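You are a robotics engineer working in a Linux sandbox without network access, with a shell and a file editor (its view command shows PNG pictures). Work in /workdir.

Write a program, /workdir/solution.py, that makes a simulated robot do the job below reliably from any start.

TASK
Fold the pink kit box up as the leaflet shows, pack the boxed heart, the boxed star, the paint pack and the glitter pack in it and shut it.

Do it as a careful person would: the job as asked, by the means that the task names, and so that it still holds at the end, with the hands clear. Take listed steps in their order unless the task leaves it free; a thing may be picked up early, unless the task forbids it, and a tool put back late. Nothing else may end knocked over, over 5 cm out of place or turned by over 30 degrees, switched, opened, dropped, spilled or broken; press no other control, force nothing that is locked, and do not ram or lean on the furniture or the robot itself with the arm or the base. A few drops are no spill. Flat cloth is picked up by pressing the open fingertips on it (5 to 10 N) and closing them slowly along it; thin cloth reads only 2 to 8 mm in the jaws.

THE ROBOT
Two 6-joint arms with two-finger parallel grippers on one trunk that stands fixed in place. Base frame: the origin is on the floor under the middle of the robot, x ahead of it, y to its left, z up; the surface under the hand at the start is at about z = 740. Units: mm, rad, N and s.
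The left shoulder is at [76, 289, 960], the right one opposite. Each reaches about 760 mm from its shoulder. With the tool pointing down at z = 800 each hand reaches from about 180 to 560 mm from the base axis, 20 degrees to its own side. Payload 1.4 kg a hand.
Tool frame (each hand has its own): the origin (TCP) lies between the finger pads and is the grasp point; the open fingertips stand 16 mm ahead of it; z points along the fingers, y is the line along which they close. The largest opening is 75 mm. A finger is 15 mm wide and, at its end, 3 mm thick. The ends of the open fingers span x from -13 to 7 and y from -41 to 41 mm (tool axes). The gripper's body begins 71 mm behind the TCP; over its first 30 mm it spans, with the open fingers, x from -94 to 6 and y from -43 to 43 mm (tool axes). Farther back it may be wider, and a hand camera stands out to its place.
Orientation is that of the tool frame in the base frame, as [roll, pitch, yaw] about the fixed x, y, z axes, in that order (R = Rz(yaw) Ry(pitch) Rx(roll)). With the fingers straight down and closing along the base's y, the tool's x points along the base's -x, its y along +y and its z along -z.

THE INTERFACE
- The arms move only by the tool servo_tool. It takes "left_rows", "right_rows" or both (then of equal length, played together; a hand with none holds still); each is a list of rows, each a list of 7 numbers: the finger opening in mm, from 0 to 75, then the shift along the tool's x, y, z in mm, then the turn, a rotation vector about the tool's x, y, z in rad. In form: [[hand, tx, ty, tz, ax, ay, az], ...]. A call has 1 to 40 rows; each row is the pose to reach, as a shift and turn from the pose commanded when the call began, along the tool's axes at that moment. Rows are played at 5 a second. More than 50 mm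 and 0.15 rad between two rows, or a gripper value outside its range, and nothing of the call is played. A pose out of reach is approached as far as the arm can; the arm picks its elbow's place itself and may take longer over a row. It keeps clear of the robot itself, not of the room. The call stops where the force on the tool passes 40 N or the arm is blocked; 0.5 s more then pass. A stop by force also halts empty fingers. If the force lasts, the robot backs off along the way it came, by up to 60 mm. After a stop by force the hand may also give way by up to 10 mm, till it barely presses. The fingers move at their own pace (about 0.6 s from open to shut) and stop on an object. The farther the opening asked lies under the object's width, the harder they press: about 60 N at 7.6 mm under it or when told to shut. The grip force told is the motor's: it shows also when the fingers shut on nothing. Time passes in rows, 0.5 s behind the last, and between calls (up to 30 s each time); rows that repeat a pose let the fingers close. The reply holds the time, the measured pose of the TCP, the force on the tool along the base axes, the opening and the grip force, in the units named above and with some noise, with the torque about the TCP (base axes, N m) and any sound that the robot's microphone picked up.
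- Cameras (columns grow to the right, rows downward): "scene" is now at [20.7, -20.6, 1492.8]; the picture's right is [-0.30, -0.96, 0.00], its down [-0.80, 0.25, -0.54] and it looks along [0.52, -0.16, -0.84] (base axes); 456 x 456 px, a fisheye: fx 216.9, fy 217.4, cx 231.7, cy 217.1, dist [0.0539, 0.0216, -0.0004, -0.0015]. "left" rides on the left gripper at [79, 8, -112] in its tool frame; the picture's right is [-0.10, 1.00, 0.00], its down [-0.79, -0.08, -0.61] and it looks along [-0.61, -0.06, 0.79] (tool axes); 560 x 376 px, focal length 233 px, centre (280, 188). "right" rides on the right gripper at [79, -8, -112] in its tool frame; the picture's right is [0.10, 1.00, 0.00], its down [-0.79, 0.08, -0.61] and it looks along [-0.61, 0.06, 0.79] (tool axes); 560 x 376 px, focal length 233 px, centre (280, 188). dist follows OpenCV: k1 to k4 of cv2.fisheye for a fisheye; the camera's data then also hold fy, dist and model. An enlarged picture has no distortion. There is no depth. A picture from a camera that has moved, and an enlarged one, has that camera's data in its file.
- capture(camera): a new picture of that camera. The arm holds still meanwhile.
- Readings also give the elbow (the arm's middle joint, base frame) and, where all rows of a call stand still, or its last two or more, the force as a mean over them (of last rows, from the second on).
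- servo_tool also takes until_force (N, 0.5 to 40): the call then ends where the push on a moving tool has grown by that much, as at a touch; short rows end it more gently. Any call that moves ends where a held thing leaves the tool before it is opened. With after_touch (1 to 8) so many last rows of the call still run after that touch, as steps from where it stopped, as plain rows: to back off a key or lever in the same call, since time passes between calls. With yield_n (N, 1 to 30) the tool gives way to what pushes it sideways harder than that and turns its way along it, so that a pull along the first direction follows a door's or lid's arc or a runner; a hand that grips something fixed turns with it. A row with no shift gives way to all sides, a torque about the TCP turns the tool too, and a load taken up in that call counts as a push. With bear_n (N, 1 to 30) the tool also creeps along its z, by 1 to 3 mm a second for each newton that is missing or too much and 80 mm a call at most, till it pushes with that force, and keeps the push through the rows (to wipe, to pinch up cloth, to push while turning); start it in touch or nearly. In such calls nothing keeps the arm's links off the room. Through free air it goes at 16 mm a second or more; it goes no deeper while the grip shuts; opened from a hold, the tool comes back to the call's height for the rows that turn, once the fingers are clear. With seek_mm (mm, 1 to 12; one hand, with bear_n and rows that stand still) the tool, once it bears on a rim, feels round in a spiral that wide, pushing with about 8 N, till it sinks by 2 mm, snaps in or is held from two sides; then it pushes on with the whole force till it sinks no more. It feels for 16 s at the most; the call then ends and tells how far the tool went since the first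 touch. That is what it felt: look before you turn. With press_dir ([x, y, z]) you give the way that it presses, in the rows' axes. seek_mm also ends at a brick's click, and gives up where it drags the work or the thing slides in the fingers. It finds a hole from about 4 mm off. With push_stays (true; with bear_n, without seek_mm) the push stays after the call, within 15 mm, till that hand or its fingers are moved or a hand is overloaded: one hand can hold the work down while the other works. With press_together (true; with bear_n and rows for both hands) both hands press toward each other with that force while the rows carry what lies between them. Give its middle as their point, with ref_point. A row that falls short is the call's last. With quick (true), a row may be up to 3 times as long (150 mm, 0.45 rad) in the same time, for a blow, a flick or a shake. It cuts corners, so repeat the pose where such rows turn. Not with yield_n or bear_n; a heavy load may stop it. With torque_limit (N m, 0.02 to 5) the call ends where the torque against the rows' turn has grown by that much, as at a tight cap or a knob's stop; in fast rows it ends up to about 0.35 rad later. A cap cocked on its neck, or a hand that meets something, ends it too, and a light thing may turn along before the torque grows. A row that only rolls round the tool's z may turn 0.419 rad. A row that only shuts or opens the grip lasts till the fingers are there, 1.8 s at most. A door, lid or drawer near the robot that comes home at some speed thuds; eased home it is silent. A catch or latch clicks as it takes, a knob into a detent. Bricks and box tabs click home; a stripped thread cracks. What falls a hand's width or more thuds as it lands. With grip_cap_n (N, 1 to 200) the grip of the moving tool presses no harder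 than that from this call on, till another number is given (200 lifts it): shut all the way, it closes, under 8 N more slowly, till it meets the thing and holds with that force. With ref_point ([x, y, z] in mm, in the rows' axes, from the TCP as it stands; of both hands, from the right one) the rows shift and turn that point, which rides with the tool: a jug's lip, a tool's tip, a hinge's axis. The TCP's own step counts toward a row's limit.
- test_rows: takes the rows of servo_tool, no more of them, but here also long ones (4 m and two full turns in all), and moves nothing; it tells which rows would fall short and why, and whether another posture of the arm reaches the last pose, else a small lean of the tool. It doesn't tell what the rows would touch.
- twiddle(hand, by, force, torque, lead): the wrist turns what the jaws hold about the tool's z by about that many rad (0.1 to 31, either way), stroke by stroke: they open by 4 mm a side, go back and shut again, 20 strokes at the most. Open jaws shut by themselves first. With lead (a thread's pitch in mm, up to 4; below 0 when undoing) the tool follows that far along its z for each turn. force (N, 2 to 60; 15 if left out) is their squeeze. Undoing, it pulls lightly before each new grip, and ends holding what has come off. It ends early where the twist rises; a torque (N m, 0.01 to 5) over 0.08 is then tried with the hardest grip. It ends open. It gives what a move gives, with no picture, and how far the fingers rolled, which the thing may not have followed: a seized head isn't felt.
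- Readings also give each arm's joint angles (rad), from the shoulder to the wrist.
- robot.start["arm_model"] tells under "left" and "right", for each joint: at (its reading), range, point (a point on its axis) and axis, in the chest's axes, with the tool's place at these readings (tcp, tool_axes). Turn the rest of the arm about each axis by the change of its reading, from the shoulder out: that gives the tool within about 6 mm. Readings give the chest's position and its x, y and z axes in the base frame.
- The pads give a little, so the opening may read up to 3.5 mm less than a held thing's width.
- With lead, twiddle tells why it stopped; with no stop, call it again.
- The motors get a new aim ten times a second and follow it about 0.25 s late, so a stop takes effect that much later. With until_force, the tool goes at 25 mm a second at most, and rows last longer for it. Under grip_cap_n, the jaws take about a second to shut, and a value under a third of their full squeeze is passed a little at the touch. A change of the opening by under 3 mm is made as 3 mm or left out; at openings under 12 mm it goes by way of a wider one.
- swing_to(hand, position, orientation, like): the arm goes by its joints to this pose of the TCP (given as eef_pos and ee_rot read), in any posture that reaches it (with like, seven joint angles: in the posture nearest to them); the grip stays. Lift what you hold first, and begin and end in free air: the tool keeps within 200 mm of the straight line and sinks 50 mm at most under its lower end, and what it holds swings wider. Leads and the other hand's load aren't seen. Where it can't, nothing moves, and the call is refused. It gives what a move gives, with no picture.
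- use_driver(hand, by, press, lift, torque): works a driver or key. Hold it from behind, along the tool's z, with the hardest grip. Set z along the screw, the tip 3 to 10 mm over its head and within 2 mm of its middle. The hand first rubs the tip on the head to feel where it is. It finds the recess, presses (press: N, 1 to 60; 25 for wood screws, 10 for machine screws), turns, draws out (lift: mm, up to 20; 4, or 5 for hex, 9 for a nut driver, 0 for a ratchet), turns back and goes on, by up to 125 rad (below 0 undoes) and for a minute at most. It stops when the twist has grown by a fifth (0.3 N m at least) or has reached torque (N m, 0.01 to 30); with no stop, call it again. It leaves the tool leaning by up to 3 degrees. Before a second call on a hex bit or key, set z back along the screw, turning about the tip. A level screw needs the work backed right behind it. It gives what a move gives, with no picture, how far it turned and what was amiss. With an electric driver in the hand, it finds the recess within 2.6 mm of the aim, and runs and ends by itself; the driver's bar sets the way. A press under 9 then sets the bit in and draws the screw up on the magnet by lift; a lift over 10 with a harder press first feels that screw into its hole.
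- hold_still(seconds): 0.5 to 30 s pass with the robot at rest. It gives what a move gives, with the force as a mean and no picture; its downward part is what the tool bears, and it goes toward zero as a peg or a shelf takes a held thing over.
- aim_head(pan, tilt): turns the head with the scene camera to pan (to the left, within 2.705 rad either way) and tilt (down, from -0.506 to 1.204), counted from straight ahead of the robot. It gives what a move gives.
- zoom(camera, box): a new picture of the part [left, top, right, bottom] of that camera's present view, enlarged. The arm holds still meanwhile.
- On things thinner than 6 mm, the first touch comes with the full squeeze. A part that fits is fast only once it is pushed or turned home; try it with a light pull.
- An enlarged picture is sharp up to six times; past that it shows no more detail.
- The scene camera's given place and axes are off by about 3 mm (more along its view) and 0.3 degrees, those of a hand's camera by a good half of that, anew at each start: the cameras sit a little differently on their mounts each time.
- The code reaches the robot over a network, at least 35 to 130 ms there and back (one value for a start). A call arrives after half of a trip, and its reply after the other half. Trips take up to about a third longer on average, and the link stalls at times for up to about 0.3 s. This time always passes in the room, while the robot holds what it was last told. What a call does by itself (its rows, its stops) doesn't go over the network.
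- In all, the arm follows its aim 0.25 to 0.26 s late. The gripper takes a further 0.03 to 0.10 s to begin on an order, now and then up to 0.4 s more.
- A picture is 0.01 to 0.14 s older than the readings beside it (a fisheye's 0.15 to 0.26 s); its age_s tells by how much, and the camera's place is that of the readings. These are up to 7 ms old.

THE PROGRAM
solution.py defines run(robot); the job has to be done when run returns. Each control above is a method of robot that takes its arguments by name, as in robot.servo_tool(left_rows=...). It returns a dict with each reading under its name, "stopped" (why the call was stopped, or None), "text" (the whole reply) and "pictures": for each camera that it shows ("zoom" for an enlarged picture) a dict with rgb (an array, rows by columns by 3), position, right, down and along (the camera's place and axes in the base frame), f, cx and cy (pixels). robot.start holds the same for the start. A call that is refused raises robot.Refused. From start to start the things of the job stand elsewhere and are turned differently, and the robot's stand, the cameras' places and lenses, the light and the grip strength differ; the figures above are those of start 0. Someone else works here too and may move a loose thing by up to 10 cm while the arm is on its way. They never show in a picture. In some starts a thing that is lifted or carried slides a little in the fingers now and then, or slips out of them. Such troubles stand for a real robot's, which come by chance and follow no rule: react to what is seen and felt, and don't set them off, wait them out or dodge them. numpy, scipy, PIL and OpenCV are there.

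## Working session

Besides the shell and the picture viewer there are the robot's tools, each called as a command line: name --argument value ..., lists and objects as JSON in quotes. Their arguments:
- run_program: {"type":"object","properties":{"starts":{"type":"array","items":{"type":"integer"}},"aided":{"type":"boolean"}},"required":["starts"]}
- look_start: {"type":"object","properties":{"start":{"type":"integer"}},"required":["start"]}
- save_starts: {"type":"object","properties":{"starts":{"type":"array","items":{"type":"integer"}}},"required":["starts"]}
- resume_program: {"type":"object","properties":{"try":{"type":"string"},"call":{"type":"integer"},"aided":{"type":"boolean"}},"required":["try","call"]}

Start 0 reads:
time_s: 0.0
left_eef_pos: [321.8, 86.0, 952.9]
left_ee_rot: [-3.136, 0.002, 3.138]
left_force: [0.6, 0.2, -1.2]
left_ft_torque: [0.03, 0.0, -0.01]
left_opening: 75.1
left_grip_force: 0.1
left_joint angles: [0.609, 0.391, 0.0, 1.463, 1.283, 1.567, 0.606]
left_elbow: [159.0, 231.0, 1204.3]
right_eef_pos: [296.5, -152.6, 974.5]
right_ee_rot: [3.138, -0.002, 3.142]
right_force: [-0.2, -0.8, -0.7]
right_ft_torque: [0.01, 0.01, -0.02]
right_opening: 75.1
right_grip_force: 0.1
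right_joint angles: [0.482, 0.169, 0.0, 1.663, 1.307, 1.566, 0.482]
right_elbow: [116.9, -269.9, 1219.9]
chest position: [-0.1, -0.1, 959.9]
chest axes: [[1.0, -0.0002, 0.0], [0.0002, 1.0, 0.0], [0.0, 0.0, 1.0]]
head pan, tilt: [-0.3, 0.998]
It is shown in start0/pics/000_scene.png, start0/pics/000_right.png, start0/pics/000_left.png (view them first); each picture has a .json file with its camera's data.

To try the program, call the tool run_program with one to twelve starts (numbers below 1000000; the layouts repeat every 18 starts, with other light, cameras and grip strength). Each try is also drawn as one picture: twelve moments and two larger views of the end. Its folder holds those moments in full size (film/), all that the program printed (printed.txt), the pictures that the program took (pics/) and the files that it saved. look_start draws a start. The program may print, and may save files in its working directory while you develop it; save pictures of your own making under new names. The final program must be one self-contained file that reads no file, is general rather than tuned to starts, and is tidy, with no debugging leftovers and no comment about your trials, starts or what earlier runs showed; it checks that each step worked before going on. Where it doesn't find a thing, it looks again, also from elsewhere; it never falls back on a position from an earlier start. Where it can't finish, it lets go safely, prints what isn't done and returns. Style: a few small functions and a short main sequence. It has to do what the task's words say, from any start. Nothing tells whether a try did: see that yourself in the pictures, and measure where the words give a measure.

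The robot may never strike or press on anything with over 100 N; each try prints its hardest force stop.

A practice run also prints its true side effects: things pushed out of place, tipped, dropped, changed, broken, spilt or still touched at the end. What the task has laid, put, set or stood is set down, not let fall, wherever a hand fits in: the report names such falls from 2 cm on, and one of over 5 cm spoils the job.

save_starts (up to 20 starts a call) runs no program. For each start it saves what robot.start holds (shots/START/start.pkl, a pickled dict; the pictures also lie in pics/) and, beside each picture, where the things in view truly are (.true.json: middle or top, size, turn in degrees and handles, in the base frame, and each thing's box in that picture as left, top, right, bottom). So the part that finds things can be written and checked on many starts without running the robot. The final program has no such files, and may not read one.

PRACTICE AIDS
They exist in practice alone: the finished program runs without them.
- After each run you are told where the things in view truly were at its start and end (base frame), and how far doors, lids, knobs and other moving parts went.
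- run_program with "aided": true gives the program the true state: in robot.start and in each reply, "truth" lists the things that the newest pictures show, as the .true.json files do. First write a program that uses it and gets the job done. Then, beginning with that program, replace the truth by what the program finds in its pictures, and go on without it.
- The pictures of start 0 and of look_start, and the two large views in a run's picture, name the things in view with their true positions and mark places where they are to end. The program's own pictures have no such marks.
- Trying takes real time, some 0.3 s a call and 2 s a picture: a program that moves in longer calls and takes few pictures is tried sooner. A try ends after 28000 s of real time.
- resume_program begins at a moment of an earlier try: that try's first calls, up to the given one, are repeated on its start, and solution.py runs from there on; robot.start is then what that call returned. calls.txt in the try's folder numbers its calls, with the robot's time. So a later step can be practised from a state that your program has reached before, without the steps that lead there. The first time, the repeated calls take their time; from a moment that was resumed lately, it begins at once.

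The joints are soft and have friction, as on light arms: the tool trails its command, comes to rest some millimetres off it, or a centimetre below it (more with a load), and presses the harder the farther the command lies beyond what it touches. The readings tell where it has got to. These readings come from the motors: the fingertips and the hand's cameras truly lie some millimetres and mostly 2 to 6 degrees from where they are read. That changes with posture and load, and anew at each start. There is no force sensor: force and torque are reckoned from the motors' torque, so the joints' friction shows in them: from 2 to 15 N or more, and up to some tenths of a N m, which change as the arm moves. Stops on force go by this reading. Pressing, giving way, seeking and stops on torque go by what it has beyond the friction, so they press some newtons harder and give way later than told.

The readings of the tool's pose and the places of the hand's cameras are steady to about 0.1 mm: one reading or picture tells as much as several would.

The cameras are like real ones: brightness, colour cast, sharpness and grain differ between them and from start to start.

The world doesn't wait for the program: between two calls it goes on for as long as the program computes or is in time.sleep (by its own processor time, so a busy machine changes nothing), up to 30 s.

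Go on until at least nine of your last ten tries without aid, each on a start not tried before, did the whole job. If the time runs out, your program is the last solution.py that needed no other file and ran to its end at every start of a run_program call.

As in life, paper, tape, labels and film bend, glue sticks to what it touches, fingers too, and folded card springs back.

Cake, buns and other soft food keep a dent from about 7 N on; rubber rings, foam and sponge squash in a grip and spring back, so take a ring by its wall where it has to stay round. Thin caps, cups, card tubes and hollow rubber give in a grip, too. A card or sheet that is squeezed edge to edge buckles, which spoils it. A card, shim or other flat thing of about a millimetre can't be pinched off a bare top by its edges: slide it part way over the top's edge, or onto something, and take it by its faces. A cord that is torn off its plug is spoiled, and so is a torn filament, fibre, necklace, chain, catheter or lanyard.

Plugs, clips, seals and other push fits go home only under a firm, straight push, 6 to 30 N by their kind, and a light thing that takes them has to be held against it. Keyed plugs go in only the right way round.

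```bash
cd /workdir; ls -laR . | head -60; cat start0/pics/*.json; nproc; free -g; python3 -V; pip list 2>/dev/null
```

```text
.:
total 16
drwxr-xr-x  4 agent agent 4096 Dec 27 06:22 .
drwxr-xr-x 22 root  root  4096 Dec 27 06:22 ..
drwxr-xr-x  2 agent agent 4096 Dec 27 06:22 pics
drwxr-xr-x  3 agent agent 4096 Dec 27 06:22 start0

./pics:
total 8
drwxr-xr-x 2 agent agent 4096 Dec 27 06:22 .
drwxr-xr-x 4 agent agent 4096 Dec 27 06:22 ..

./start0:
total 12
drwxr-xr-x 3 agent agent 4096 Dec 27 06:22 .
drwxr-xr-x 4 agent agent 4096 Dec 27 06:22 ..
drwxr-xr-x 2 agent agent 4096 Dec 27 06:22 pics

./start0/pics:
total 908
drwxr-xr-x 2 agent agent   4096 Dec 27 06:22 .
drwxr-xr-x 3 agent agent   4096 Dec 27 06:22 ..
-rw-r--r-- 1 agent agent    197 Jan  1  1970 000_left.json
-rw-r--r-- 1 agent agent 320125 Jan  1  1970 000_left.png
-rw-r--r-- 1 agent agent    195 Jan  1  1970 000_right.json
-rw-r--r-- 1 agent agent 301337 Jan  1  1970 000_right.png
-rw-r--r-- 1 agent agent    273 Jan  1  1970 000_scene.json
-rw-r--r-- 1 agent agent 278929 Jan  1  1970 000_scene.png
{"position": [243.1, 94.8, 1064.9], "right": [0.1014, 0.9948, -0.0047], "down": [0.7857, -0.0772, 0.6137], "along": [0.6102, -0.0659, -0.7896], "f": 233.3, "cx": 280.0, "cy": 188.0, "age_s": 0.103}{"position": [217.0, -161.3, 1087.1], "right": [-0.098, 0.9952, 0.0051], "down": [0.7876, 0.0745, 0.6117], "along": [0.6084, 0.0639, -0.791], "f": 233.3, "cx": 280.0, "cy": 188.0, "age_s": 0.078}{"position": [20.7, -20.6, 1492.8], "right": [-0.2954, -0.9554, 0.0], "down": [-0.8032, 0.2484, -0.5414], "along": [0.5172, -0.1599, -0.8408], "f": 216.9, "cx": 231.7, "cy": 217.1, "fy": 217.4, "dist": [0.0539, 0.0216, -0.0004, -0.0015], "model": "fisheye", "age_s": 0.188}2
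               total        used        free      shared  buff/cache   available
Mem:               3           0           3           0           0           3
Swap:              0           0           0
Python 3.13.15
```

View /workdir/start0/pics/000_scene.png

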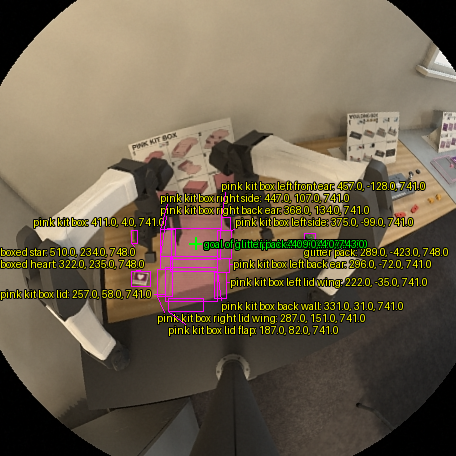

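View /workdir/start0/pics/000_right.png

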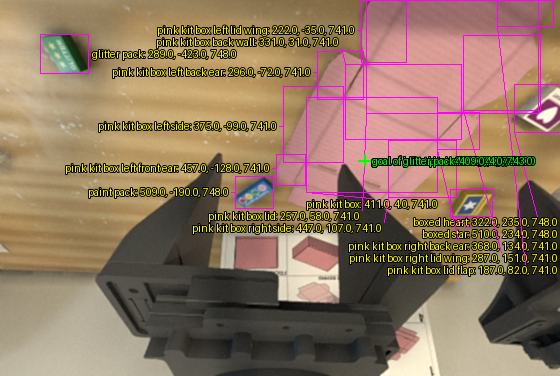

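View /workdir/start0/pics/000_left.png

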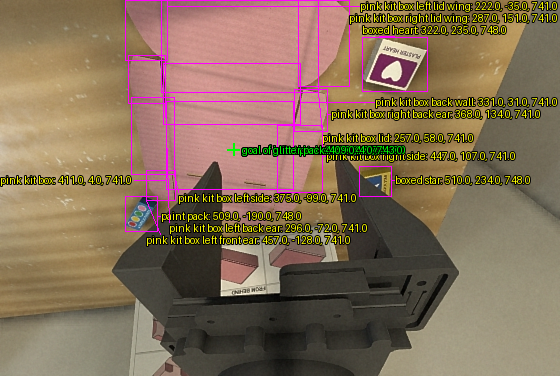

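save_starts --starts '[0,1,2,3,4,5,6,7,8,9,10,11,12,13,14,15,16,17]'

```text
shots/0: start.pkl, pics/000_scene.true.json, pics/000_right.true.json, pics/000_left.true.json
shots/1: start.pkl, pics/000_scene.true.json, pics/000_right.true.json, pics/000_left.true.json
shots/2: start.pkl, pics/000_scene.true.json, pics/000_right.true.json, pics/000_left.true.json
shots/3: start.pkl, pics/000_scene.true.json, pics/000_right.true.json, pics/000_left.true.json
shots/4: start.pkl, pics/000_scene.true.json, pics/000_right.true.json, pics/000_left.true.json
shots/5: start.pkl, pics/000_scene.true.json, pics/000_right.true.json, pics/000_left.true.json
shots/6: start.pkl, pics/000_scene.true.json, pics/000_right.true.json, pics/000_left.true.json
shots/7: start.pkl, pics/000_scene.true.json, pics/000_right.true.json, pics/000_left.true.json
shots/8: start.pkl, pics/000_scene.true.json, pics/000_right.true.json, pics/000_left.true.json
shots/9: start.pkl, pics/000_scene.true.json, pics/000_right.true.json, pics/000_left.true.json
shots/10: start.pkl, pics/000_scene.true.json, pics/000_right.true.json, pics/000_left.true.json
shots/11: start.pkl, pics/000_scene.true.json, pics/000_right.true.json, pics/000_left.true.json
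shots/12: start.pkl, pics/000_scene.true.json, pics/000_right.true.json, pics/000_left.true.json
shots/13: start.pkl, pics/000_scene.true.json, pics/000_right.true.json, pics/000_left.true.json
shots/14: start.pkl, pics/000_scene.true.json, pics/000_right.true.json, pics/000_left.true.json
shots/15: start.pkl, pics/000_scene.true.json, pics/000_right.true.json, pics/000_left.true.json
shots/16: start.pkl, pics/000_scene.true.json, pics/000_right.true.json, pics/000_left.true.json
shots/17: start.pkl, pics/000_scene.true.json, pics/000_right.true.json, pics/000_left.true.json
```

```bash
cd /workdir; ls -R shots/0; cat shots/0/pics/000_scene.true.json; python3 -c "
import pickle
d=pickle.load(open('shots/0/start.pkl','rb'))
for k,v in d.items():
    if k=='pictures':
        for c,p in v.items(): print(c,{a:(b.shape if hasattr(b,'shape') else b) for a,b in p.items()})
    else: print(k,repr(v))
"
```

```text
shots/0:
pics
start.pkl

shots/0/pics:
000_left.json
000_left.png
000_left.true.json
000_right.json
000_right.png
000_right.true.json
000_scene.json
000_scene.png
000_scene.true.json
{"time_s": 0.0, "things": [{"name": "pink kit box", "centre": [411.0, 4.0, 741.0], "size": [173.0, 123.0, 3.0], "yaw": 71.0, "tilt": 0, "foot_top_z": [740.0, 743.0], "box": [171, 228, 220, 259]}, {"name": "boxed heart", "centre": [322.0, 235.0, 748.0], "size": [56.0, 46.0, 17.0], "yaw": -110.0, "tilt": 0, "foot_top_z": [740.0, 757.0], "box": [131, 271, 150, 286]}, {"name": "pink kit box inside", "top": [409.0, 4.0, 743.0], "size": [146.0, 86.0], "yaw": 71.0}, {"name": "boxed star", "centre": [510.0, 234.0, 748.0], "size": [56.0, 46.0, 17.0], "yaw": -174.0, "tilt": 0, "foot_top_z": [740.0, 757.0], "box": [131, 230, 137, 243]}, {"name": "paint pack", "centre": [509.0, -190.0, 748.0], "size":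 [75.0, 26.0, 17.0], "yaw": 133.0, "tilt": 0, "foot_top_z": [740.0, 757.0]}, {"name": "glitter pack", "centre": [289.0, -423.0, 748.0], "size": [40.0, 26.0, 17.0], "yaw": -175.0, "tilt": 0, "foot_top_z": [740.0, 757.0], "box": [304, 233, 315, 245]}, {"name": "pink kit box back wall", "centre": [331.0, 31.0, 741.0], "moves": "turns", "axis": [0.33, 0.94, 0.0], "pivot": [353.0, 24.0, 741.0], "now": -0.0, "shut_open": [90.0, 0.0], "box": [170, 256, 217, 271]}, {"name": "pink kit box right back ear", "centre": [368.0, 134.0, 741.0], "handles": [[349.0, 136.0, 741.0]], "moves": "turns", "axis": [0.33, 0.94, 0.0], "pivot": [392.0, 126.0, 741.0], "now": 0.0, "shut_open": [90.0, 0.0], "box": [160, 256, 172, 269]}, {"name": "pink kit box lid", "centre": [257.0, 58.0, 741.0], "moves": "turns", "axis": [0.33, 0.94, 0.0], "pivot": [310.0, 39.0, 741.0], "now": -0.0, "shut_open": [90.0, 0.0], "box": [165, 267, 217, 301]}, {"name": "pink kit box right lid wing", "centre": [287.0, 151.0, 741.0], "handles": [[281.0, 167.0, 741.0]], "moves": "turns", "axis": [0.94, -0.33, 0.0], "pivot": [284.0, 135.0, 741.0], "now": 0.0, "shut_open": [90.0, 0.0], "box": [157, 269, 172, 296]}, {"name": "pink kit box right side", "centre": [447.0, 107.0, 741.0], "moves": "turns", "axis": [0.94, -0.33, 0.0], "pivot": [440.0, 85.0, 741.0], "now": 0.0, "shut_open": [90.0, 0.0], "box": [160, 229, 175, 256]}, {"name": "pink kit box left back ear", "centre": [296.0, -72.0, 741.0], "handles": [[281.0, -57.0, 741.0]], "moves": "turns", "axis": [0.33, 0.94, 0.0], "pivot": [320.0, -81.0, 741.0], "now": 0.0, "shut_open": [90.0, 0.0], "box": [217, 258, 229, 272]}, {"name": "pink kit box lid flap", "centre": [187.0, 82.0, 741.0], "handles": [[176.0, 86.0, 741.0]], "moves": "turns", "axis": [0.33, 0.94, 0.0], "pivot": [204.0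, 76.0, 741.0], "now": 0.0, "shut_open": [90.0, 0.0], "box": [168, 298, 203, 311]}, {"name": "pink kit box left side", "centre": [375.0, -99.0, 741.0], "moves": "turns", "axis": [-0.94, 0.33, 0.0], "pivot": [382.0, -78.0, 741.0], "now": 0.0, "shut_open": [90.0, 0.0], "box": [217, 230, 231, 258]}, {"name": "pink kit box left lid wing", "centre": [222.0, -35.0, 741.0], "handles": [[208.0, -43.0, 741.0]], "moves": "turns", "axis": [-0.94, 0.33, 0.0], "pivot": [230.0, -20.0, 741.0], "now": 0.0, "shut_open": [90.0, 0.0], "box": [214, 272, 226, 298]}, {"name": "pink kit box left front ear", "centre": [457.0, -128.0, 741.0], "handles": [[481.0, -127.0, 741.0]], "moves": "turns", "axis": [-0.33, -0.94, 0.0], "pivot": [430.0, -119.0, 741.0], "now": -0.0, "shut_open": [90.0, 0.0], "box": [221, 217, 230, 230]}]}stopped None
text 'time_s: 0.0\nleft_eef_pos: [321.8, 86.0, 952.9]\nleft_ee_rot: [-3.136, 0.002, 3.138]\nleft_force: [0.6, 0.2, -1.2]\nleft_ft_torque: [0.03, 0.0, -0.01]\nleft_opening: 75.1\nleft_grip_force: 0.1\nleft_joint angles: [0.609, 0.391, 0.0, 1.463, 1.283, 1.567, 0.606]\nleft_elbow: [159.0, 231.0, 1204.3]\nright_eef_pos: [296.5, -152.6, 974.5]\nright_ee_rot: [3.138, -0.002, 3.142]\nright_force: [-0.2, -0.8, -0.7]\nright_ft_torque: [0.01, 0.01, -0.02]\nright_opening: 75.1\nright_grip_force: 0.1\nright_joint angles: [0.482, 0.169, 0.0, 1.663, 1.307, 1.566, 0.482]\nright_elbow: [116.9, -269.9, 1219.9]\nchest position: [-0.1, -0.1, 959.9]\nchest axes: [[1.0, -0.0002, 0.0], [0.0002, 1.0, 0.0], [0.0, 0.0, 1.0]]\nhead pan, tilt: [-0.3, 0.998]'
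time_s 0.0
left_eef_pos [321.8, 86.0, 952.9]
left_ee_rot [-3.136, 0.002, 3.138]
left_force [0.6, 0.2, -1.2]
left_ft_torque [0.03, 0.0, -0.01]
left_opening 75.1
left_grip_force 0.1
left_joint angles [0.609, 0.391, 0.0, 1.463, 1.283, 1.567, 0.606]
left_elbow [159.0, 231.0, 1204.3]
right_eef_pos [296.5, -152.6, 974.5]
right_ee_rot [3.138, -0.002, 3.142]
right_force [-0.2, -0.8, -0.7]
right_ft_torque [0.01, 0.01, -0.02]
right_opening 75.1
right_grip_force 0.1
right_joint angles [0.482, 0.169, 0.0, 1.663, 1.307, 1.566, 0.482]
right_elbow [116.9, -269.9, 1219.9]
chest position [-0.1, -0.1, 959.9]
chest axes [[1.0, -0.0002, 0.0], [0.0002, 1.0, 0.0], [0.0, 0.0, 1.0]]
head pan, tilt [-0.3, 0.998]
scene {'position': (3,), 'right': (3,), 'down': (3,), 'along': (3,), 'f': 216.9, 'cx': 231.7, 'cy': 217.1, 'fy': 217.4, 'dist': (4,), 'model': 'fisheye', 'age_s': 0.188, 'rgb': (456, 456, 3)}
right {'position': (3,), 'right': (3,), 'down': (3,), 'along': (3,), 'f': 233.3, 'cx': 280.0, 'cy': 188.0, 'age_s': 0.078, 'rgb': (376, 560, 3)}
left {'position': (3,), 'right': (3,), 'down': (3,), 'along': (3,), 'f': 233.3, 'cx': 280.0, 'cy': 188.0, 'age_s': 0.103, 'rgb': (376, 560, 3)}
arm_model {'left': {'at': [0.60895, 0.3913, 0.0, 1.46293, 1.28317, 1.56661, 0.60493], 'range': [[-2.58309, 3.01942], [-1.53589, 2.05949], [0.0, 0.0], [0.03491, 3.05433], [-1.53589, 1.53589], [0.03491, 3.10669], [-2.05949, 2.05949]], 'point': [[60.0, 300.0, -40.9], [76.4, 288.5, 0.0], [76.4, 288.5, 0.0], [159.0, 230.9, 244.0], [365.7, 86.8, 233.1], [398.3, 64.0, 159.3], [366.0, 86.4, 123.8]], 'axis': [[0.0, 0.0, -1.0], [0.572, 0.8202, 0.0], [0.0, 0.0, 0.0], [0.572, 0.8202, 0.0], [0.572, 0.8202, 0.0], [0.8202, -0.572, 0.0042], [-0.001, 0.0058, 1.0]], 'slides': [False, False, False, False, False, False, False], 'tcp':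 [322.1, 85.8, -7.2], 'tool_axes': [[-1.0, 0.0041, -0.0011], [0.0041, 1.0, -0.0058], [0.001, -0.0058, -1.0]]}, 'right': {'at': [0.48206, 0.16982, 0.0, 1.66347, 1.30743, 1.56626, 0.48136], 'range': [[-2.58309, 3.01942], [-1.53589, 2.05949], [0.0, 0.0], [0.03491, 3.05433], [-1.53589, 1.53589], [0.03491, 3.10669], [-2.05949, 2.05949]], 'point': [[60.0, -300.0, -40.9], [77.7, -290.7, 0.0], [77.7, -290.7, 0.0], [117.2, -270.0, 260.2], [340.7, -153.1, 254.6], [375.7, -134.8, 180.6], [340.7, -153.0, 145.3]], 'axis': [[0.0, 0.0, 1.0], [-0.4636, 0.8861, 0.0], [0.0, 0.0, 0.0], [-0.4636, 0.8861, 0.0], [-0.4636, 0.8861, 0.0], [-0.8861, -0.4636, -0.0008], [-0.0014, 0.0043, -1.0]], 'slides': [False, False, False, False, False, False, False], 'tcp': [296.5, -152.4, 14.3], 'tool_axes': [[-1.0, -0.0007, 0.0014], [-0.0007, 1.0, 0.0043], [-0.0014, 0.0043, -1.0]]}}
```

```bash
cd /workdir; mkdir -p v; python3 -c "
from PIL import Image
ims=[Image.open(f'shots/{i}/pics/000_scene.png') for i in range(18)]
for k in range(2):
    W=Image.new('RGB',(3*600,3*460))
    for i in range(9):
        W.paste(ims[k*9+i].crop((60,90,400,350)).resize((600,460),Image.LANCZOS),((i%3)*600,(i//3)*460))
    W.save(f'v/all{k}.png')
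import json
for i in range(18):
    T={}
    for c in ['scene','left','right']:
        for t in json.load(open(f'shots/{i}/pics/000_{c}.true.json'))['things']: T[t['name']]=t
    print(i,[(n,T[n]['centre'],T[n]['size'],T[n]['yaw']) for n in T if 'size' in T[n] and 'centre' in T[n]])
"
```

```text
0 [('pink kit box', [411.0, 4.0, 741.0], [173.0, 123.0, 3.0], 71.0), ('boxed heart', [322.0, 235.0, 748.0], [56.0, 46.0, 17.0], -110.0), ('boxed star', [510.0, 234.0, 748.0], [56.0, 46.0, 17.0], -174.0), ('paint pack', [509.0, -190.0, 748.0], [75.0, 26.0, 17.0], 133.0), ('glitter pack', [289.0, -423.0, 748.0], [40.0, 26.0, 17.0], -175.0)]
1 [('pink kit box', [414.0, -51.0, 741.0], [173.0, 123.0, 3.0], 54.0), ('boxed heart', [556.0, 202.0, 748.0], [56.0, 46.0, 17.0], -63.0), ('boxed star', [399.0, 227.0, 748.0], [56.0, 46.0, 17.0], -178.0), ('paint pack', [433.0, -296.0, 748.0], [75.0, 26.0, 17.0], 114.0), ('glitter pack', [567.0, -229.0, 748.0], [40.0, 26.0, 17.0], 44.0)]
2 [('pink kit box', [438.0, -60.0, 741.0], [173.0, 123.0, 3.0], -93.0), ('boxed heart', [400.0, 140.0, 748.0], [56.0, 46.0, 17.0], 15.0), ('boxed star', [581.0, 243.0, 748.0], [56.0, 46.0, 17.0], -26.0), ('paint pack', [323.0, -294.0, 748.0], [75.0, 26.0, 17.0], 126.0), ('glitter pack', [513.0, -271.0, 748.0], [40.0, 26.0, 17.0], 54.0)]
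3 [('pink kit box', [470.0, 31.0, 741.0], [173.0, 123.0, 3.0], -100.0), ('boxed heart', [357.0, 209.0, 748.0], [56.0, 46.0, 17.0], 54.0), ('boxed star', [522.0, 324.0, 748.0], [56.0, 46.0, 17.0], -94.0), ('paint pack', [374.0, -143.0, 748.0], [75.0, 26.0, 17.0], -27.0), ('glitter pack', [480.0, -254.0, 748.0], [40.0, 26.0, 17.0], -73.0)]
4 [('pink kit box', [358.0, -7.0, 741.0], [173.0, 123.0, 3.0], -111.0), ('boxed heart', [407.0, 271.0, 748.0], [56.0, 46.0, 17.0], 132.0), ('boxed star', [493.0, 189.0, 748.0], [56.0, 46.0, 17.0], 17.0), ('paint pack', [323.0, -271.0, 748.0], [75.0, 26.0, 17.0], -113.0), ('glitter pack', [476.0, -257.0, 748.0], [40.0, 26.0, 17.0], 99.0)]
5 [('pink kit box', [397.0, 1.0, 741.0], [173.0, 123.0, 3.0], -113.0), ('boxed heart', [320.0, 213.0, 748.0], [56.0, 46.0, 17.0], -135.0), ('boxed star', [518.0, 233.0, 748.0], [56.0, 46.0, 17.0], 160.0), ('paint pack', [404.0, -342.0, 748.0], [75.0, 26.0, 17.0], -115.0), ('glitter pack', [447.0, -269.0, 748.0], [40.0, 26.0, 17.0], -167.0)]
6 [('pink kit box', [460.0, -73.0, 741.0], [173.0, 123.0, 3.0], -88.0), ('boxed heart', [310.0, 177.0, 748.0], [56.0, 46.0, 17.0], -89.0), ('boxed star', [546.0, 181.0, 748.0], [56.0, 46.0, 17.0], -75.0), ('paint pack', [542.0, -310.0, 748.0], [75.0, 26.0, 17.0], 114.0), ('glitter pack', [516.0, -237.0, 748.0], [40.0, 26.0, 17.0], 14.0), ('end wall', [408.0, -680.0, 762.0], [110.0, 10.0, 44.0], -93.0)]
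7 [('pink kit box', [349.0, 5.0, 741.0], [173.0, 123.0, 3.0], -72.0), ('boxed heart', [342.0, 224.0, 748.0], [56.0, 46.0, 17.0], 146.0), ('boxed star', [548.0, 237.0, 748.0], [56.0, 46.0, 17.0], -160.0), ('paint pack', [495.0, -176.0, 748.0], [75.0, 26.0, 17.0], -37.0), ('glitter pack', [409.0, -179.0, 748.0], [40.0, 26.0, 17.0], -180.0)]
8 [('pink kit box', [373.0, 9.0, 741.0], [173.0, 123.0, 3.0], -87.0), ('boxed heart', [361.0, 209.0, 748.0], [56.0, 46.0, 17.0], 75.0), ('boxed star', [572.0, 210.0, 748.0], [56.0, 46.0, 17.0], -112.0), ('paint pack', [297.0, -260.0, 748.0], [75.0, 26.0, 17.0], 64.0), ('glitter pack', [399.0, -236.0, 748.0], [40.0, 26.0, 17.0], -81.0)]
9 [('pink kit box', [346.0, -91.0, 741.0], [173.0, 123.0, 3.0], -84.0), ('boxed heart', [474.0, 109.0, 748.0], [56.0, 46.0, 17.0], -154.0), ('boxed star', [569.0, 128.0, 748.0], [56.0, 46.0, 17.0], -19.0), ('paint pack', [273.0, -337.0, 748.0], [75.0, 26.0, 17.0], -90.0), ('glitter pack', [379.0, -300.0, 748.0], [40.0, 26.0, 17.0], 113.0)]
10 [('pink kit box', [293.0, 33.0, 741.0], [173.0, 123.0, 3.0], -98.0), ('boxed heart', [428.0, 360.0, 748.0], [56.0, 46.0, 17.0], -68.0), ('boxed star', [472.0, 227.0, 748.0], [56.0, 46.0, 17.0], 19.0), ('paint pack', [313.0, -188.0, 748.0], [75.0, 26.0, 17.0], 40.0), ('glitter pack', [545.0, -152.0, 748.0], [40.0, 26.0, 17.0], 94.0), ('end wall', [238.0, -630.0, 762.0], [110.0, 10.0, 44.0], -87.0), ('long wall', [388.0, -615.0, 762.0], [210.0, 10.0, 44.0], -92.0)]
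11 [('pink kit box', [408.0, -2.0, 741.0], [173.0, 123.0, 3.0], -127.0), ('boxed heart', [246.0, 257.0, 748.0], [56.0, 46.0, 17.0], -73.0), ('boxed star', [471.0, 282.0, 748.0], [56.0, 46.0, 17.0], 9.0), ('paint pack', [491.0, -351.0, 748.0], [75.0, 26.0, 17.0], -104.0), ('glitter pack', [348.0, -369.0, 748.0], [40.0, 26.0, 17.0], 136.0)]
12 [('pink kit box', [466.0, 39.0, 741.0], [173.0, 123.0, 3.0], -89.0), ('boxed heart', [454.0, 389.0, 748.0], [56.0, 46.0, 17.0], 141.0), ('boxed star', [502.0, 263.0, 748.0], [56.0, 46.0, 17.0], 70.0), ('paint pack', [328.0, -167.0, 748.0], [75.0, 26.0, 17.0], -64.0), ('glitter pack', [511.0, -140.0, 748.0], [40.0, 26.0, 17.0], -8.0)]
13 [('pink kit box', [391.0, 108.0, 741.0], [173.0, 123.0, 3.0], 120.0), ('boxed heart', [399.0, 367.0, 748.0], [56.0, 46.0, 17.0], -130.0), ('boxed star', [584.0, 267.0, 748.0], [56.0, 46.0, 17.0], -146.0), ('paint pack', [283.0, -165.0, 748.0], [75.0, 26.0, 17.0], -56.0), ('glitter pack', [544.0, -48.0, 748.0], [40.0, 26.0, 17.0], 168.0)]
14 [('pink kit box', [401.0, 88.0, 741.0], [173.0, 123.0, 3.0], 73.0), ('boxed heart', [306.0, 333.0, 748.0], [56.0, 46.0, 17.0], 177.0), ('boxed star', [457.0, 259.0, 748.0], [56.0, 46.0, 17.0], -15.0), ('paint pack', [361.0, -163.0, 748.0], [75.0, 26.0, 17.0], -4.0), ('glitter pack', [506.0, -153.0, 748.0], [40.0, 26.0, 17.0], 10.0)]
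15 [('pink kit box', [451.0, 178.0, 741.0], [173.0, 123.0, 3.0], -69.0), ('boxed heart', [317.0, 328.0, 748.0], [56.0, 46.0, 17.0], 168.0), ('boxed star', [529.0, 428.0, 748.0], [56.0, 46.0, 17.0], 49.0), ('paint pack', [322.0, -116.0, 748.0], [75.0, 26.0, 17.0], -161.0), ('glitter pack', [491.0, -28.0, 748.0], [40.0, 26.0, 17.0], 86.0)]
16 [('pink kit box', [409.0, 42.0, 741.0], [173.0, 123.0, 3.0], -105.0), ('boxed heart', [553.0, 238.0, 748.0], [56.0, 46.0, 17.0], -28.0), ('boxed star', [434.0, 252.0, 748.0], [56.0, 46.0, 17.0], 8.0), ('paint pack', [598.0, -223.0, 748.0], [75.0, 26.0, 17.0], 0.0), ('glitter pack', [496.0, -169.0, 748.0], [40.0, 26.0, 17.0], -29.0)]
17 [('pink kit box', [426.0, 76.0, 741.0], [173.0, 123.0, 3.0], -97.0), ('boxed heart', [515.0, 393.0, 748.0], [56.0, 46.0, 17.0], -154.0), ('boxed star', [603.0, 285.0, 748.0], [56.0, 46.0, 17.0], 173.0), ('paint pack', [332.0, -235.0, 748.0], [75.0, 26.0, 17.0], 28.0), ('glitter pack', [459.0, -212.0, 748.0], [40.0, 26.0, 17.0], 72.0)]
```

View /workdir/v/all0.png

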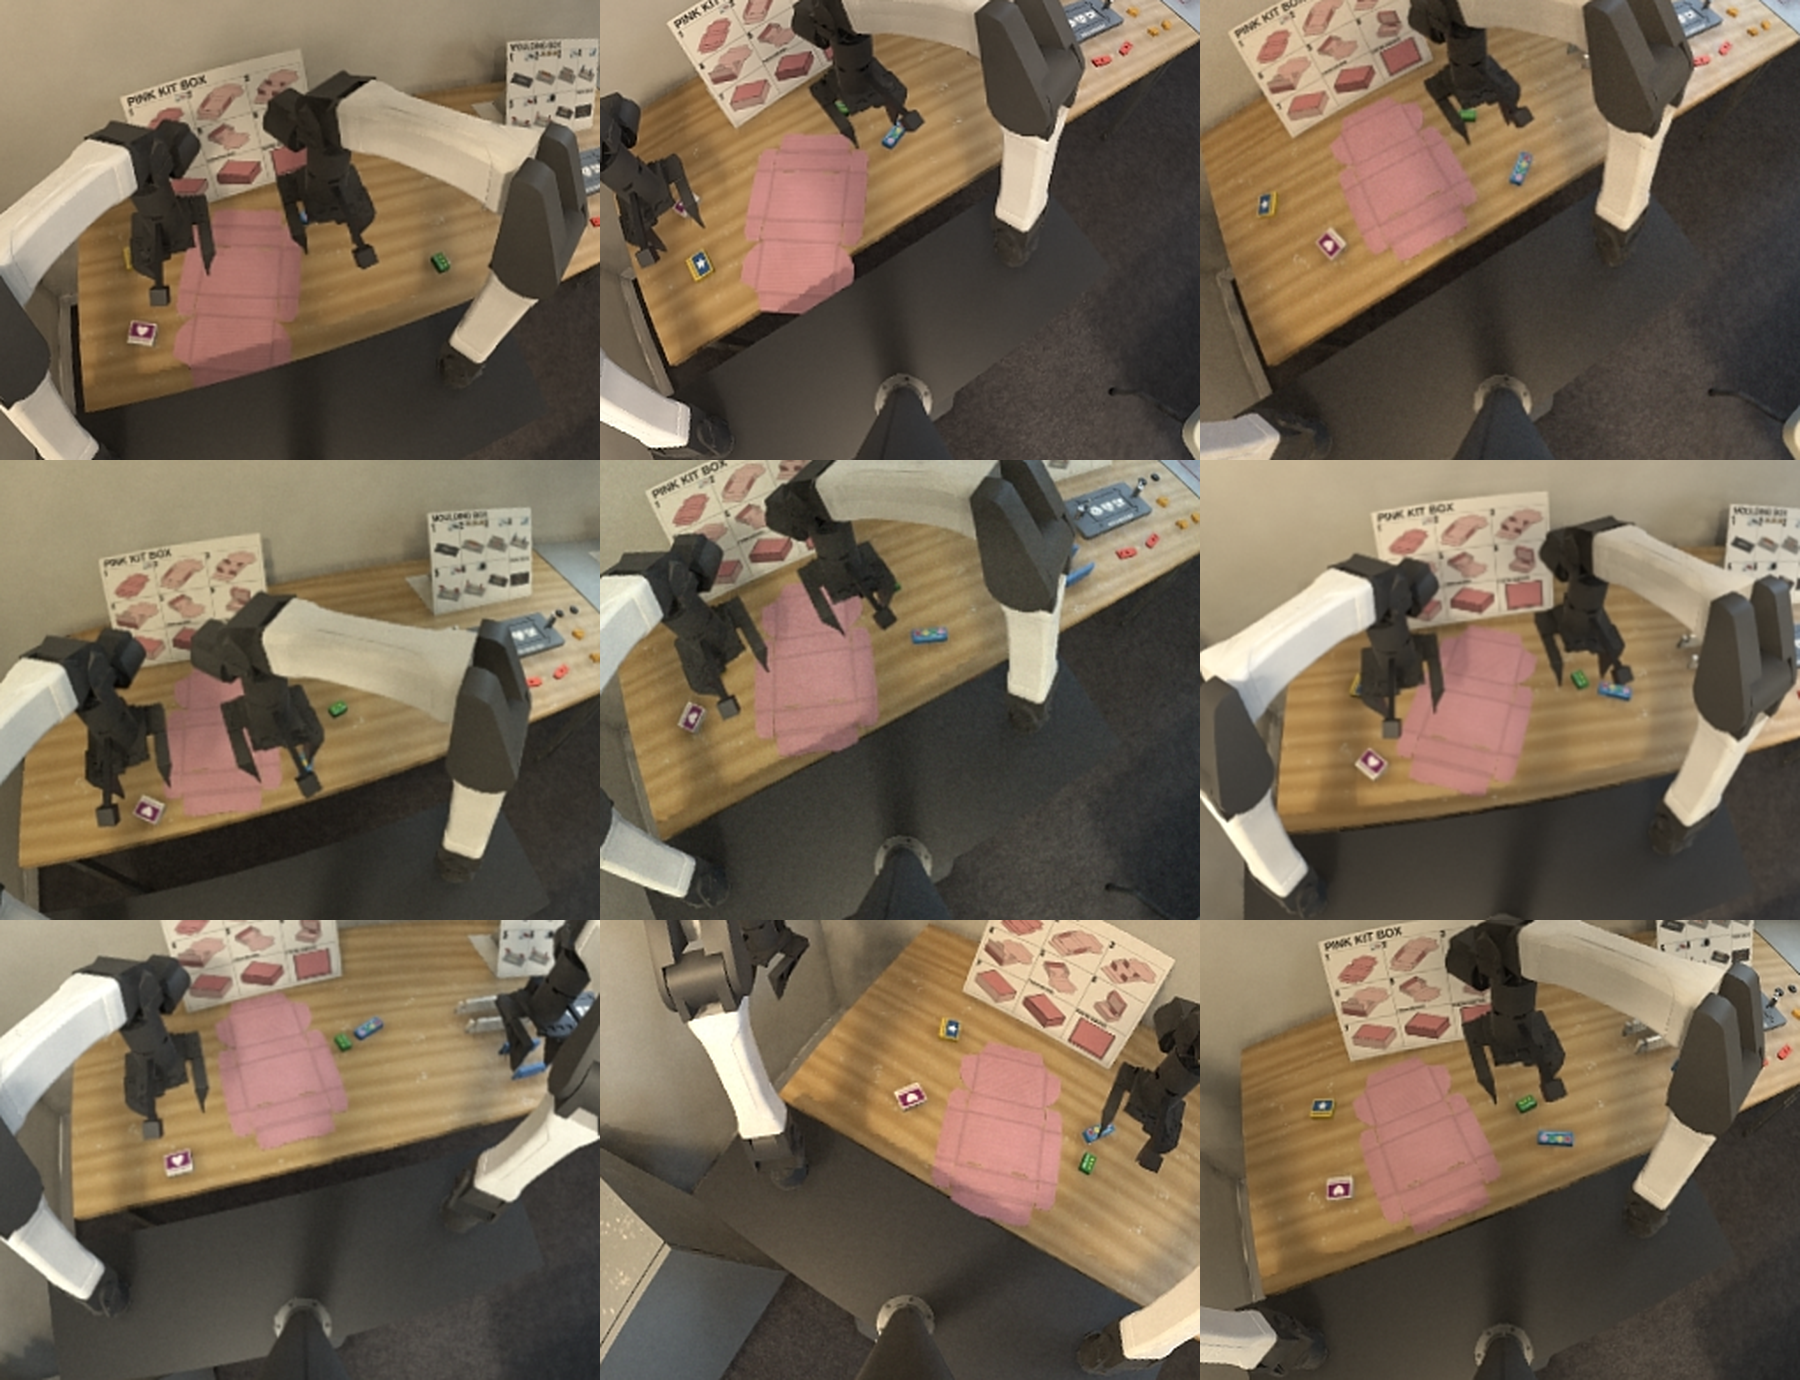

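View /workdir/v/all1.png

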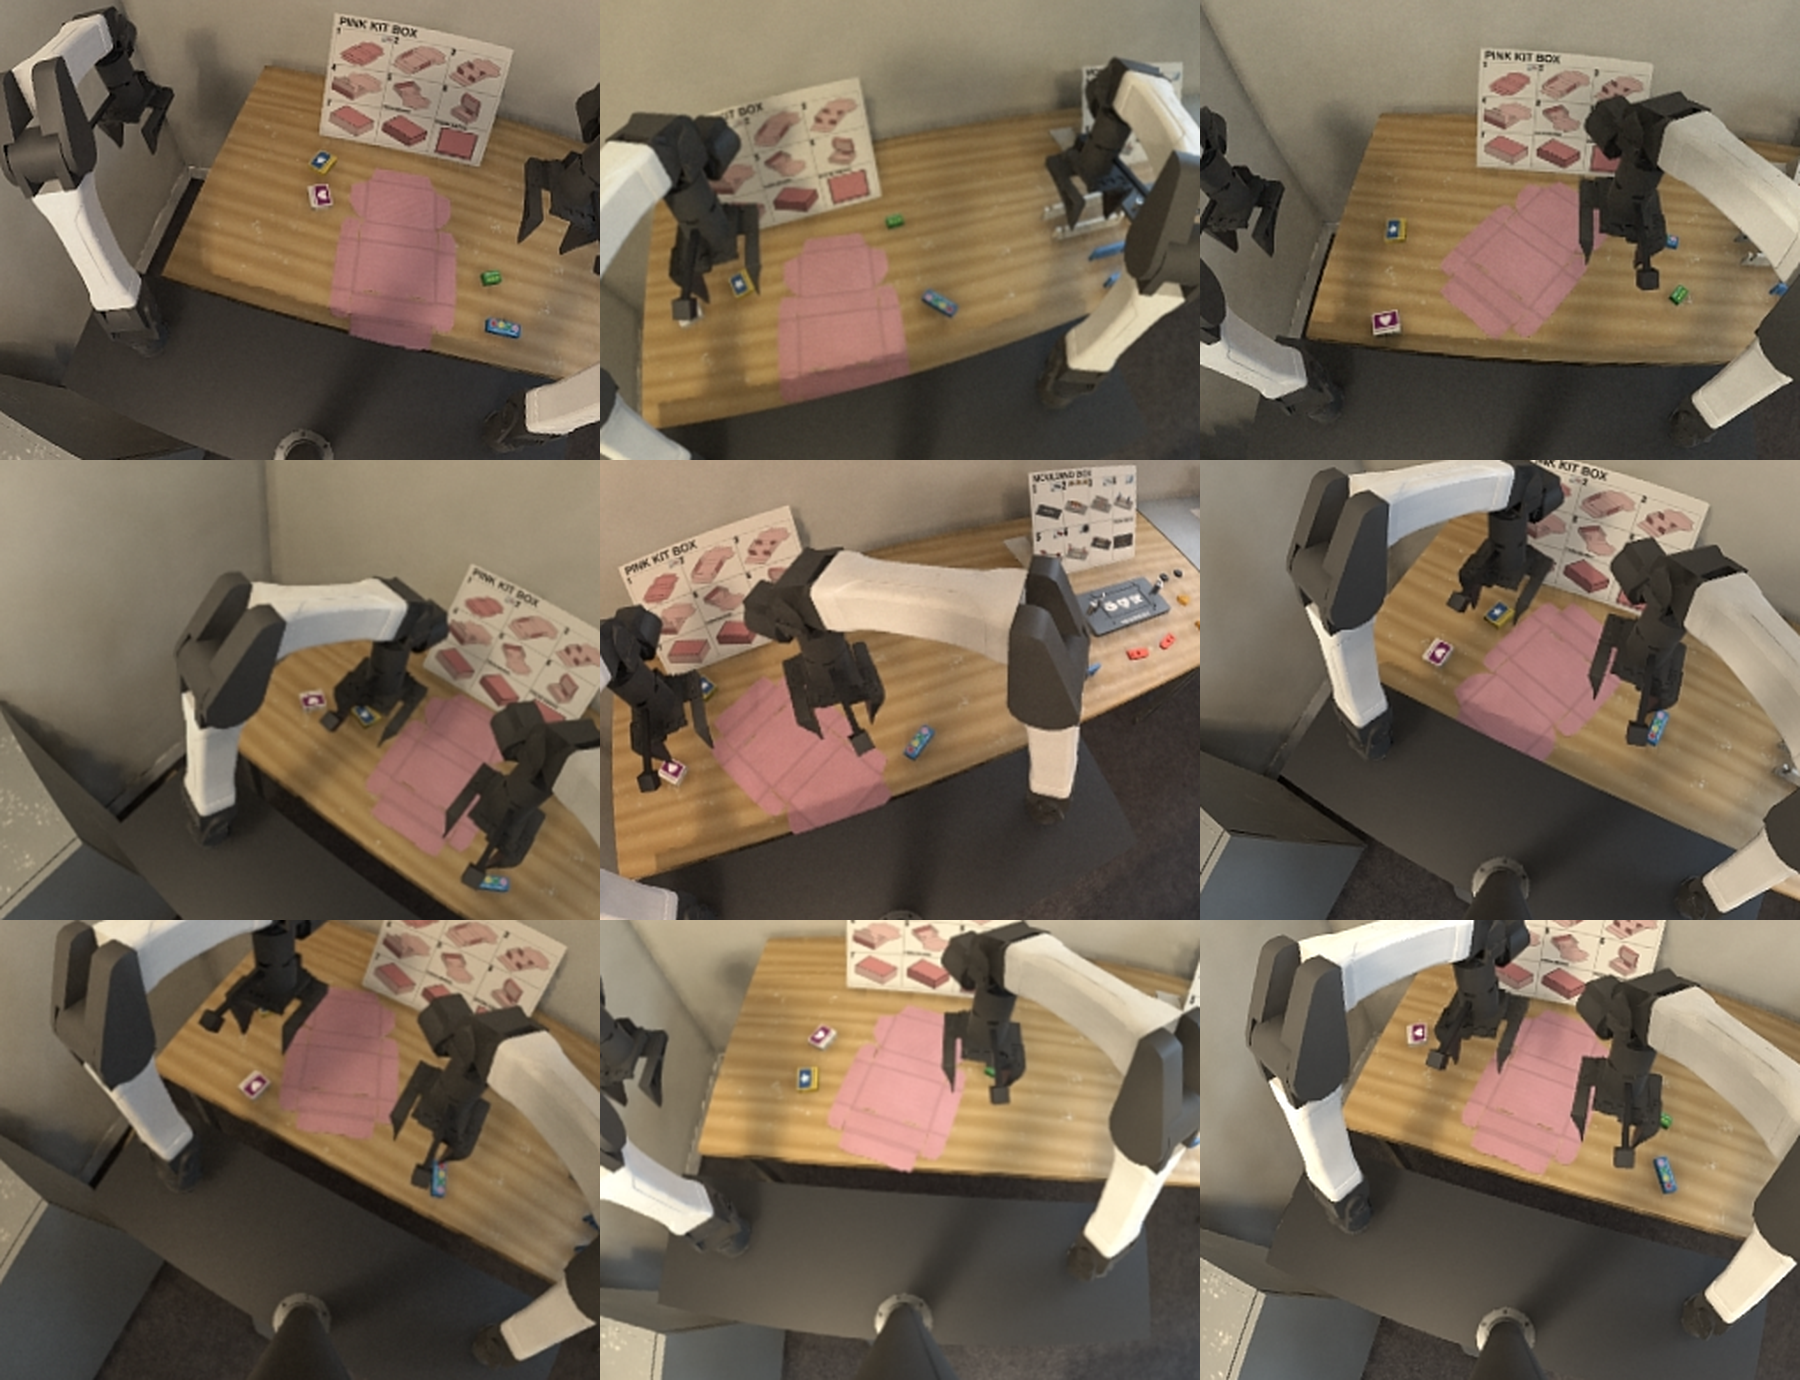

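```bash
cd /workdir; python3 -c "
import json,numpy as np
for i in [2,8]:
    T={}
    for c in ['scene','left','right']:
        for t in json.load(open(f'shots/{i}/pics/000_{c}.true.json'))['things']: T[t['name']]=t
    b=T['pink kit box']; c=np.array(b['centre']); a=np.radians(b['yaw'])
    R=np.array([[np.cos(a),-np.sin(a),0],[np.sin(a),np.cos(a),0],[0,0,1]])
    print(i)
    for n,t in T.items():
        o={}
        for k,v in t.items():
            if k in('centre','pivot','top'): o[k]=np.round(R.T@(np.array(v)-c),0).tolist()
            elif k=='handles': o[k]=[np.round(R.T@(np.array(x)-c),0).tolist() for x in v]
            elif k=='axis': o[k]=np.round(R.T@np.array(v),1).tolist()
            elif k in('box','name'): pass
            else: o[k]=v
        print('  ',n,o)
"
```

```text
2
   pink kit box {'centre': [0.0, 0.0, 0.0], 'size': [173.0, 123.0, 3.0], 'yaw': -93.0, 'tilt': 0, 'foot_top_z': [740.0, 743.0]}
   boxed heart {'centre': [-198.0, -48.0, 7.0], 'size': [56.0, 46.0, 17.0], 'yaw': 15.0, 'tilt': 0, 'foot_top_z': [740.0, 757.0]}
   pink kit box inside {'top': [-0.0, 1.0, 2.0], 'size': [146.0, 86.0], 'yaw': -93.0}
   boxed star {'centre': [-310.0, 127.0, 7.0], 'size': [56.0, 46.0, 17.0], 'yaw': -26.0, 'tilt': 0, 'foot_top_z': [740.0, 757.0]}
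   paint pack {'centre': [240.0, -103.0, 7.0], 'size': [75.0, 26.0, 17.0], 'yaw': 126.0, 'tilt': 0, 'foot_top_z': [740.0, 757.0]}
   glitter pack {'centre': [207.0, 86.0, 7.0], 'size': [40.0, 26.0, 17.0], 'yaw': 54.0, 'tilt': 0, 'foot_top_z': [740.0, 757.0]}
   pink kit box right front ear {'centre': [108.0, -87.0, 0.0], 'handles': [[104.0, -110.0, 0.0]], 'moves': 'turns', 'axis': [-1.0, 0.0, 0.0], 'pivot': [109.0, -59.0, 0.0], 'now': -0.0, 'shut_open': [90.0, 0.0]}
   pink kit box right side {'centre': [109.0, -1.0, 0.0], 'moves': 'turns', 'axis': [-0.0, -1.0, 0.0], 'pivot': [86.0, -1.0, 0.0], 'now': 0.0, 'shut_open': [90.0, 0.0]}
   pink kit box wall top {'centre': [-1.0, -110.0, 0.0], 'moves': 'turns', 'axis': [-1.0, 0.0, 0.0], 'pivot': [-1.0, -107.0, 0.0], 'now': -0.0, 'shut_open': [90.0, 0.0]}
   pink kit box front wall {'centre': [-1.0, -85.0, 0.0], 'moves': 'turns', 'axis': [-1.0, 0.0, 0.0], 'pivot': [-1.0, -62.0, 0.0], 'now': -0.0, 'shut_open': [90.0, 0.0]}
   pink kit box inner wall {'centre': [-1.0, -136.0, 0.0], 'handles': [[-1.0, -150.0, 0.0]], 'moves': 'turns', 'axis': [-1.0, 0.0, 0.0], 'pivot': [-1.0, -114.0, 0.0], 'now': 0.0, 'shut_open': [90.0, 0.0]}
   pink kit box right back ear {'centre': [109.0, 83.0, 0.0], 'handles': [[105.0, 102.0, 0.0]], 'moves': 'turns', 'axis': [1.0, -0.0, 0.0], 'pivot': [110.0, 57.0, 0.0], 'now': 0.0, 'shut_open': [90.0, 0.0]}
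   pink kit box back wall {'centre': [1.0, 84.0, 0.0], 'moves': 'turns', 'axis': [1.0, -0.0, 0.0], 'pivot': [-0.0, 61.0, 0.0], 'now': -0.0, 'shut_open': [90.0, 0.0]}
   pink kit box right lid wing {'centre': [100.0, 164.0, 0.0], 'handles': [[112.0, 175.0, 0.0]], 'moves': 'turns', 'axis': [-0.0, -1.0, 0.0], 'pivot': [83.0, 163.0, 0.0], 'now': 0.0, 'shut_open': [90.0, 0.0]}
   pink kit box left front ear {'centre': [-110.0, -87.0, 0.0], 'handles': [[-100.0, -108.0, 0.0]], 'moves': 'turns', 'axis': [-1.0, 0.0, 0.0], 'pivot': [-110.0, -58.0, 0.0], 'now': -0.0, 'shut_open': [90.0, 0.0]}
   pink kit box left side {'centre': [-109.0, 0.0, 0.0], 'moves': 'turns', 'axis': [0.0, 1.0, 0.0], 'pivot': [-87.0, 0.0, 0.0], 'now': 0.0, 'shut_open': [90.0, 0.0]}
8
   pink kit box {'centre': [0.0, 0.0, 0.0], 'size': [173.0, 123.0, 3.0], 'yaw': -87.0, 'tilt': 0, 'foot_top_z': [740.0, 743.0]}
   boxed heart {'centre': [-200.0, -2.0, 7.0], 'size': [56.0, 46.0, 17.0], 'yaw': 75.0, 'tilt': 0, 'foot_top_z': [740.0, 757.0]}
   pink kit box inside {'top': [0.0, 2.0, 2.0], 'size': [146.0, 86.0], 'yaw': -87.0}
   boxed star {'centre': [-190.0, 209.0, 7.0], 'size': [56.0, 46.0, 17.0], 'yaw': -112.0, 'tilt': 0, 'foot_top_z': [740.0, 757.0]}
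   paint pack {'centre': [265.0, -90.0, 7.0], 'size': [75.0, 26.0, 17.0], 'yaw': 64.0, 'tilt': 0, 'foot_top_z': [740.0, 757.0]}
   glitter pack {'centre': [246.0, 13.0, 7.0], 'size': [40.0, 26.0, 17.0], 'yaw': -81.0, 'tilt': 0, 'foot_top_z': [740.0, 757.0]}
   pink kit box right front ear {'centre': [110.0, -87.0, 0.0], 'handles': [[105.0, -109.0, 0.0]], 'moves': 'turns', 'axis': [-1.0, 0.0, 0.0], 'pivot': [110.0, -58.0, 0.0], 'now': -0.0, 'shut_open': [90.0, 0.0]}
   pink kit box right side {'centre': [109.0, 0.0, 0.0], 'moves': 'turns', 'axis': [-0.0, -1.0, 0.0], 'pivot': [87.0, 0.0, 0.0], 'now': 0.0, 'shut_open': [90.0, 0.0]}
   pink kit box front wall {'centre': [1.0, -84.0, 0.0], 'moves': 'turns', 'axis': [-1.0, 0.0, 0.0], 'pivot': [1.0, -61.0, 0.0], 'now': -0.0, 'shut_open': [90.0, 0.0]}
   pink kit box wall top {'centre': [0.0, -110.0, 0.0], 'moves': 'turns', 'axis': [-1.0, 0.0, 0.0], 'pivot': [0.0, -106.0, 0.0], 'now': -0.0, 'shut_open': [90.0, 0.0]}
   pink kit box inner wall {'centre': [-0.0, -135.0, 0.0], 'handles': [[0.0, -149.0, 0.0]], 'moves': 'turns', 'axis': [-1.0, 0.0, 0.0], 'pivot': [0.0, -113.0, 0.0], 'now': 0.0, 'shut_open': [90.0, 0.0]}
   pink kit box right back ear {'centre': [110.0, 84.0, 0.0], 'handles': [[106.0, 103.0, 0.0]], 'moves': 'turns', 'axis': [1.0, -0.0, 0.0], 'pivot': [110.0, 58.0, 0.0], 'now': 0.0, 'shut_open': [90.0, 0.0]}
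   pink kit box back wall {'centre': [0.0, 85.0, 0.0], 'moves': 'turns', 'axis': [1.0, -0.0, 0.0], 'pivot': [0.0, 62.0, 0.0], 'now': -0.0, 'shut_open': [90.0, 0.0]}
   pink kit box right lid wing {'centre': [99.0, 166.0, 0.0], 'handles': [[111.0, 176.0, 0.0]], 'moves': 'turns', 'axis': [-0.0, -1.0, 0.0], 'pivot': [83.0, 164.0, 0.0], 'now': 0.0, 'shut_open': [90.0, 0.0]}
   pink kit box left front ear {'centre': [-109.0, -86.0, 0.0], 'handles': [[-100.0, -109.0, 0.0]], 'moves': 'turns', 'axis': [-1.0, 0.0, 0.0], 'pivot': [-109.0, -57.0, 0.0], 'now': -0.0, 'shut_open': [90.0, 0.0]}
   pink kit box left side {'centre': [-109.0, 1.0, 0.0], 'moves': 'turns', 'axis': [0.0, 1.0, 0.0], 'pivot': [-86.0, 1.0, 0.0], 'now': 0.0, 'shut_open': [90.0, 0.0]}
```

```bash
cd /workdir; cat > solution.py <<'E'
import numpy as np
def run(robot):
    r=robot.zoom(camera='scene',box=[235,90,355,190]); print(r['text'])
    for box in ([240,95,290,145],[270,100,320,150],[300,108,350,158],[236,125,286,175],[268,130,318,180],[298,138,348,188]):
        r=robot.zoom(camera='scene',box=box)
    r=robot.zoom(camera='scene',box=[235,180,335,295])
    p=r['pictures']['zoom']; print({a:(b.shape if a=='rgb' else b) for a,b in p.items()})
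    r=robot.zoom(camera='scene',box=[240,235,325,295])
    r=robot.zoom(camera='scene',box=[245,182,325,235])
E
```

```text
(no output)
```

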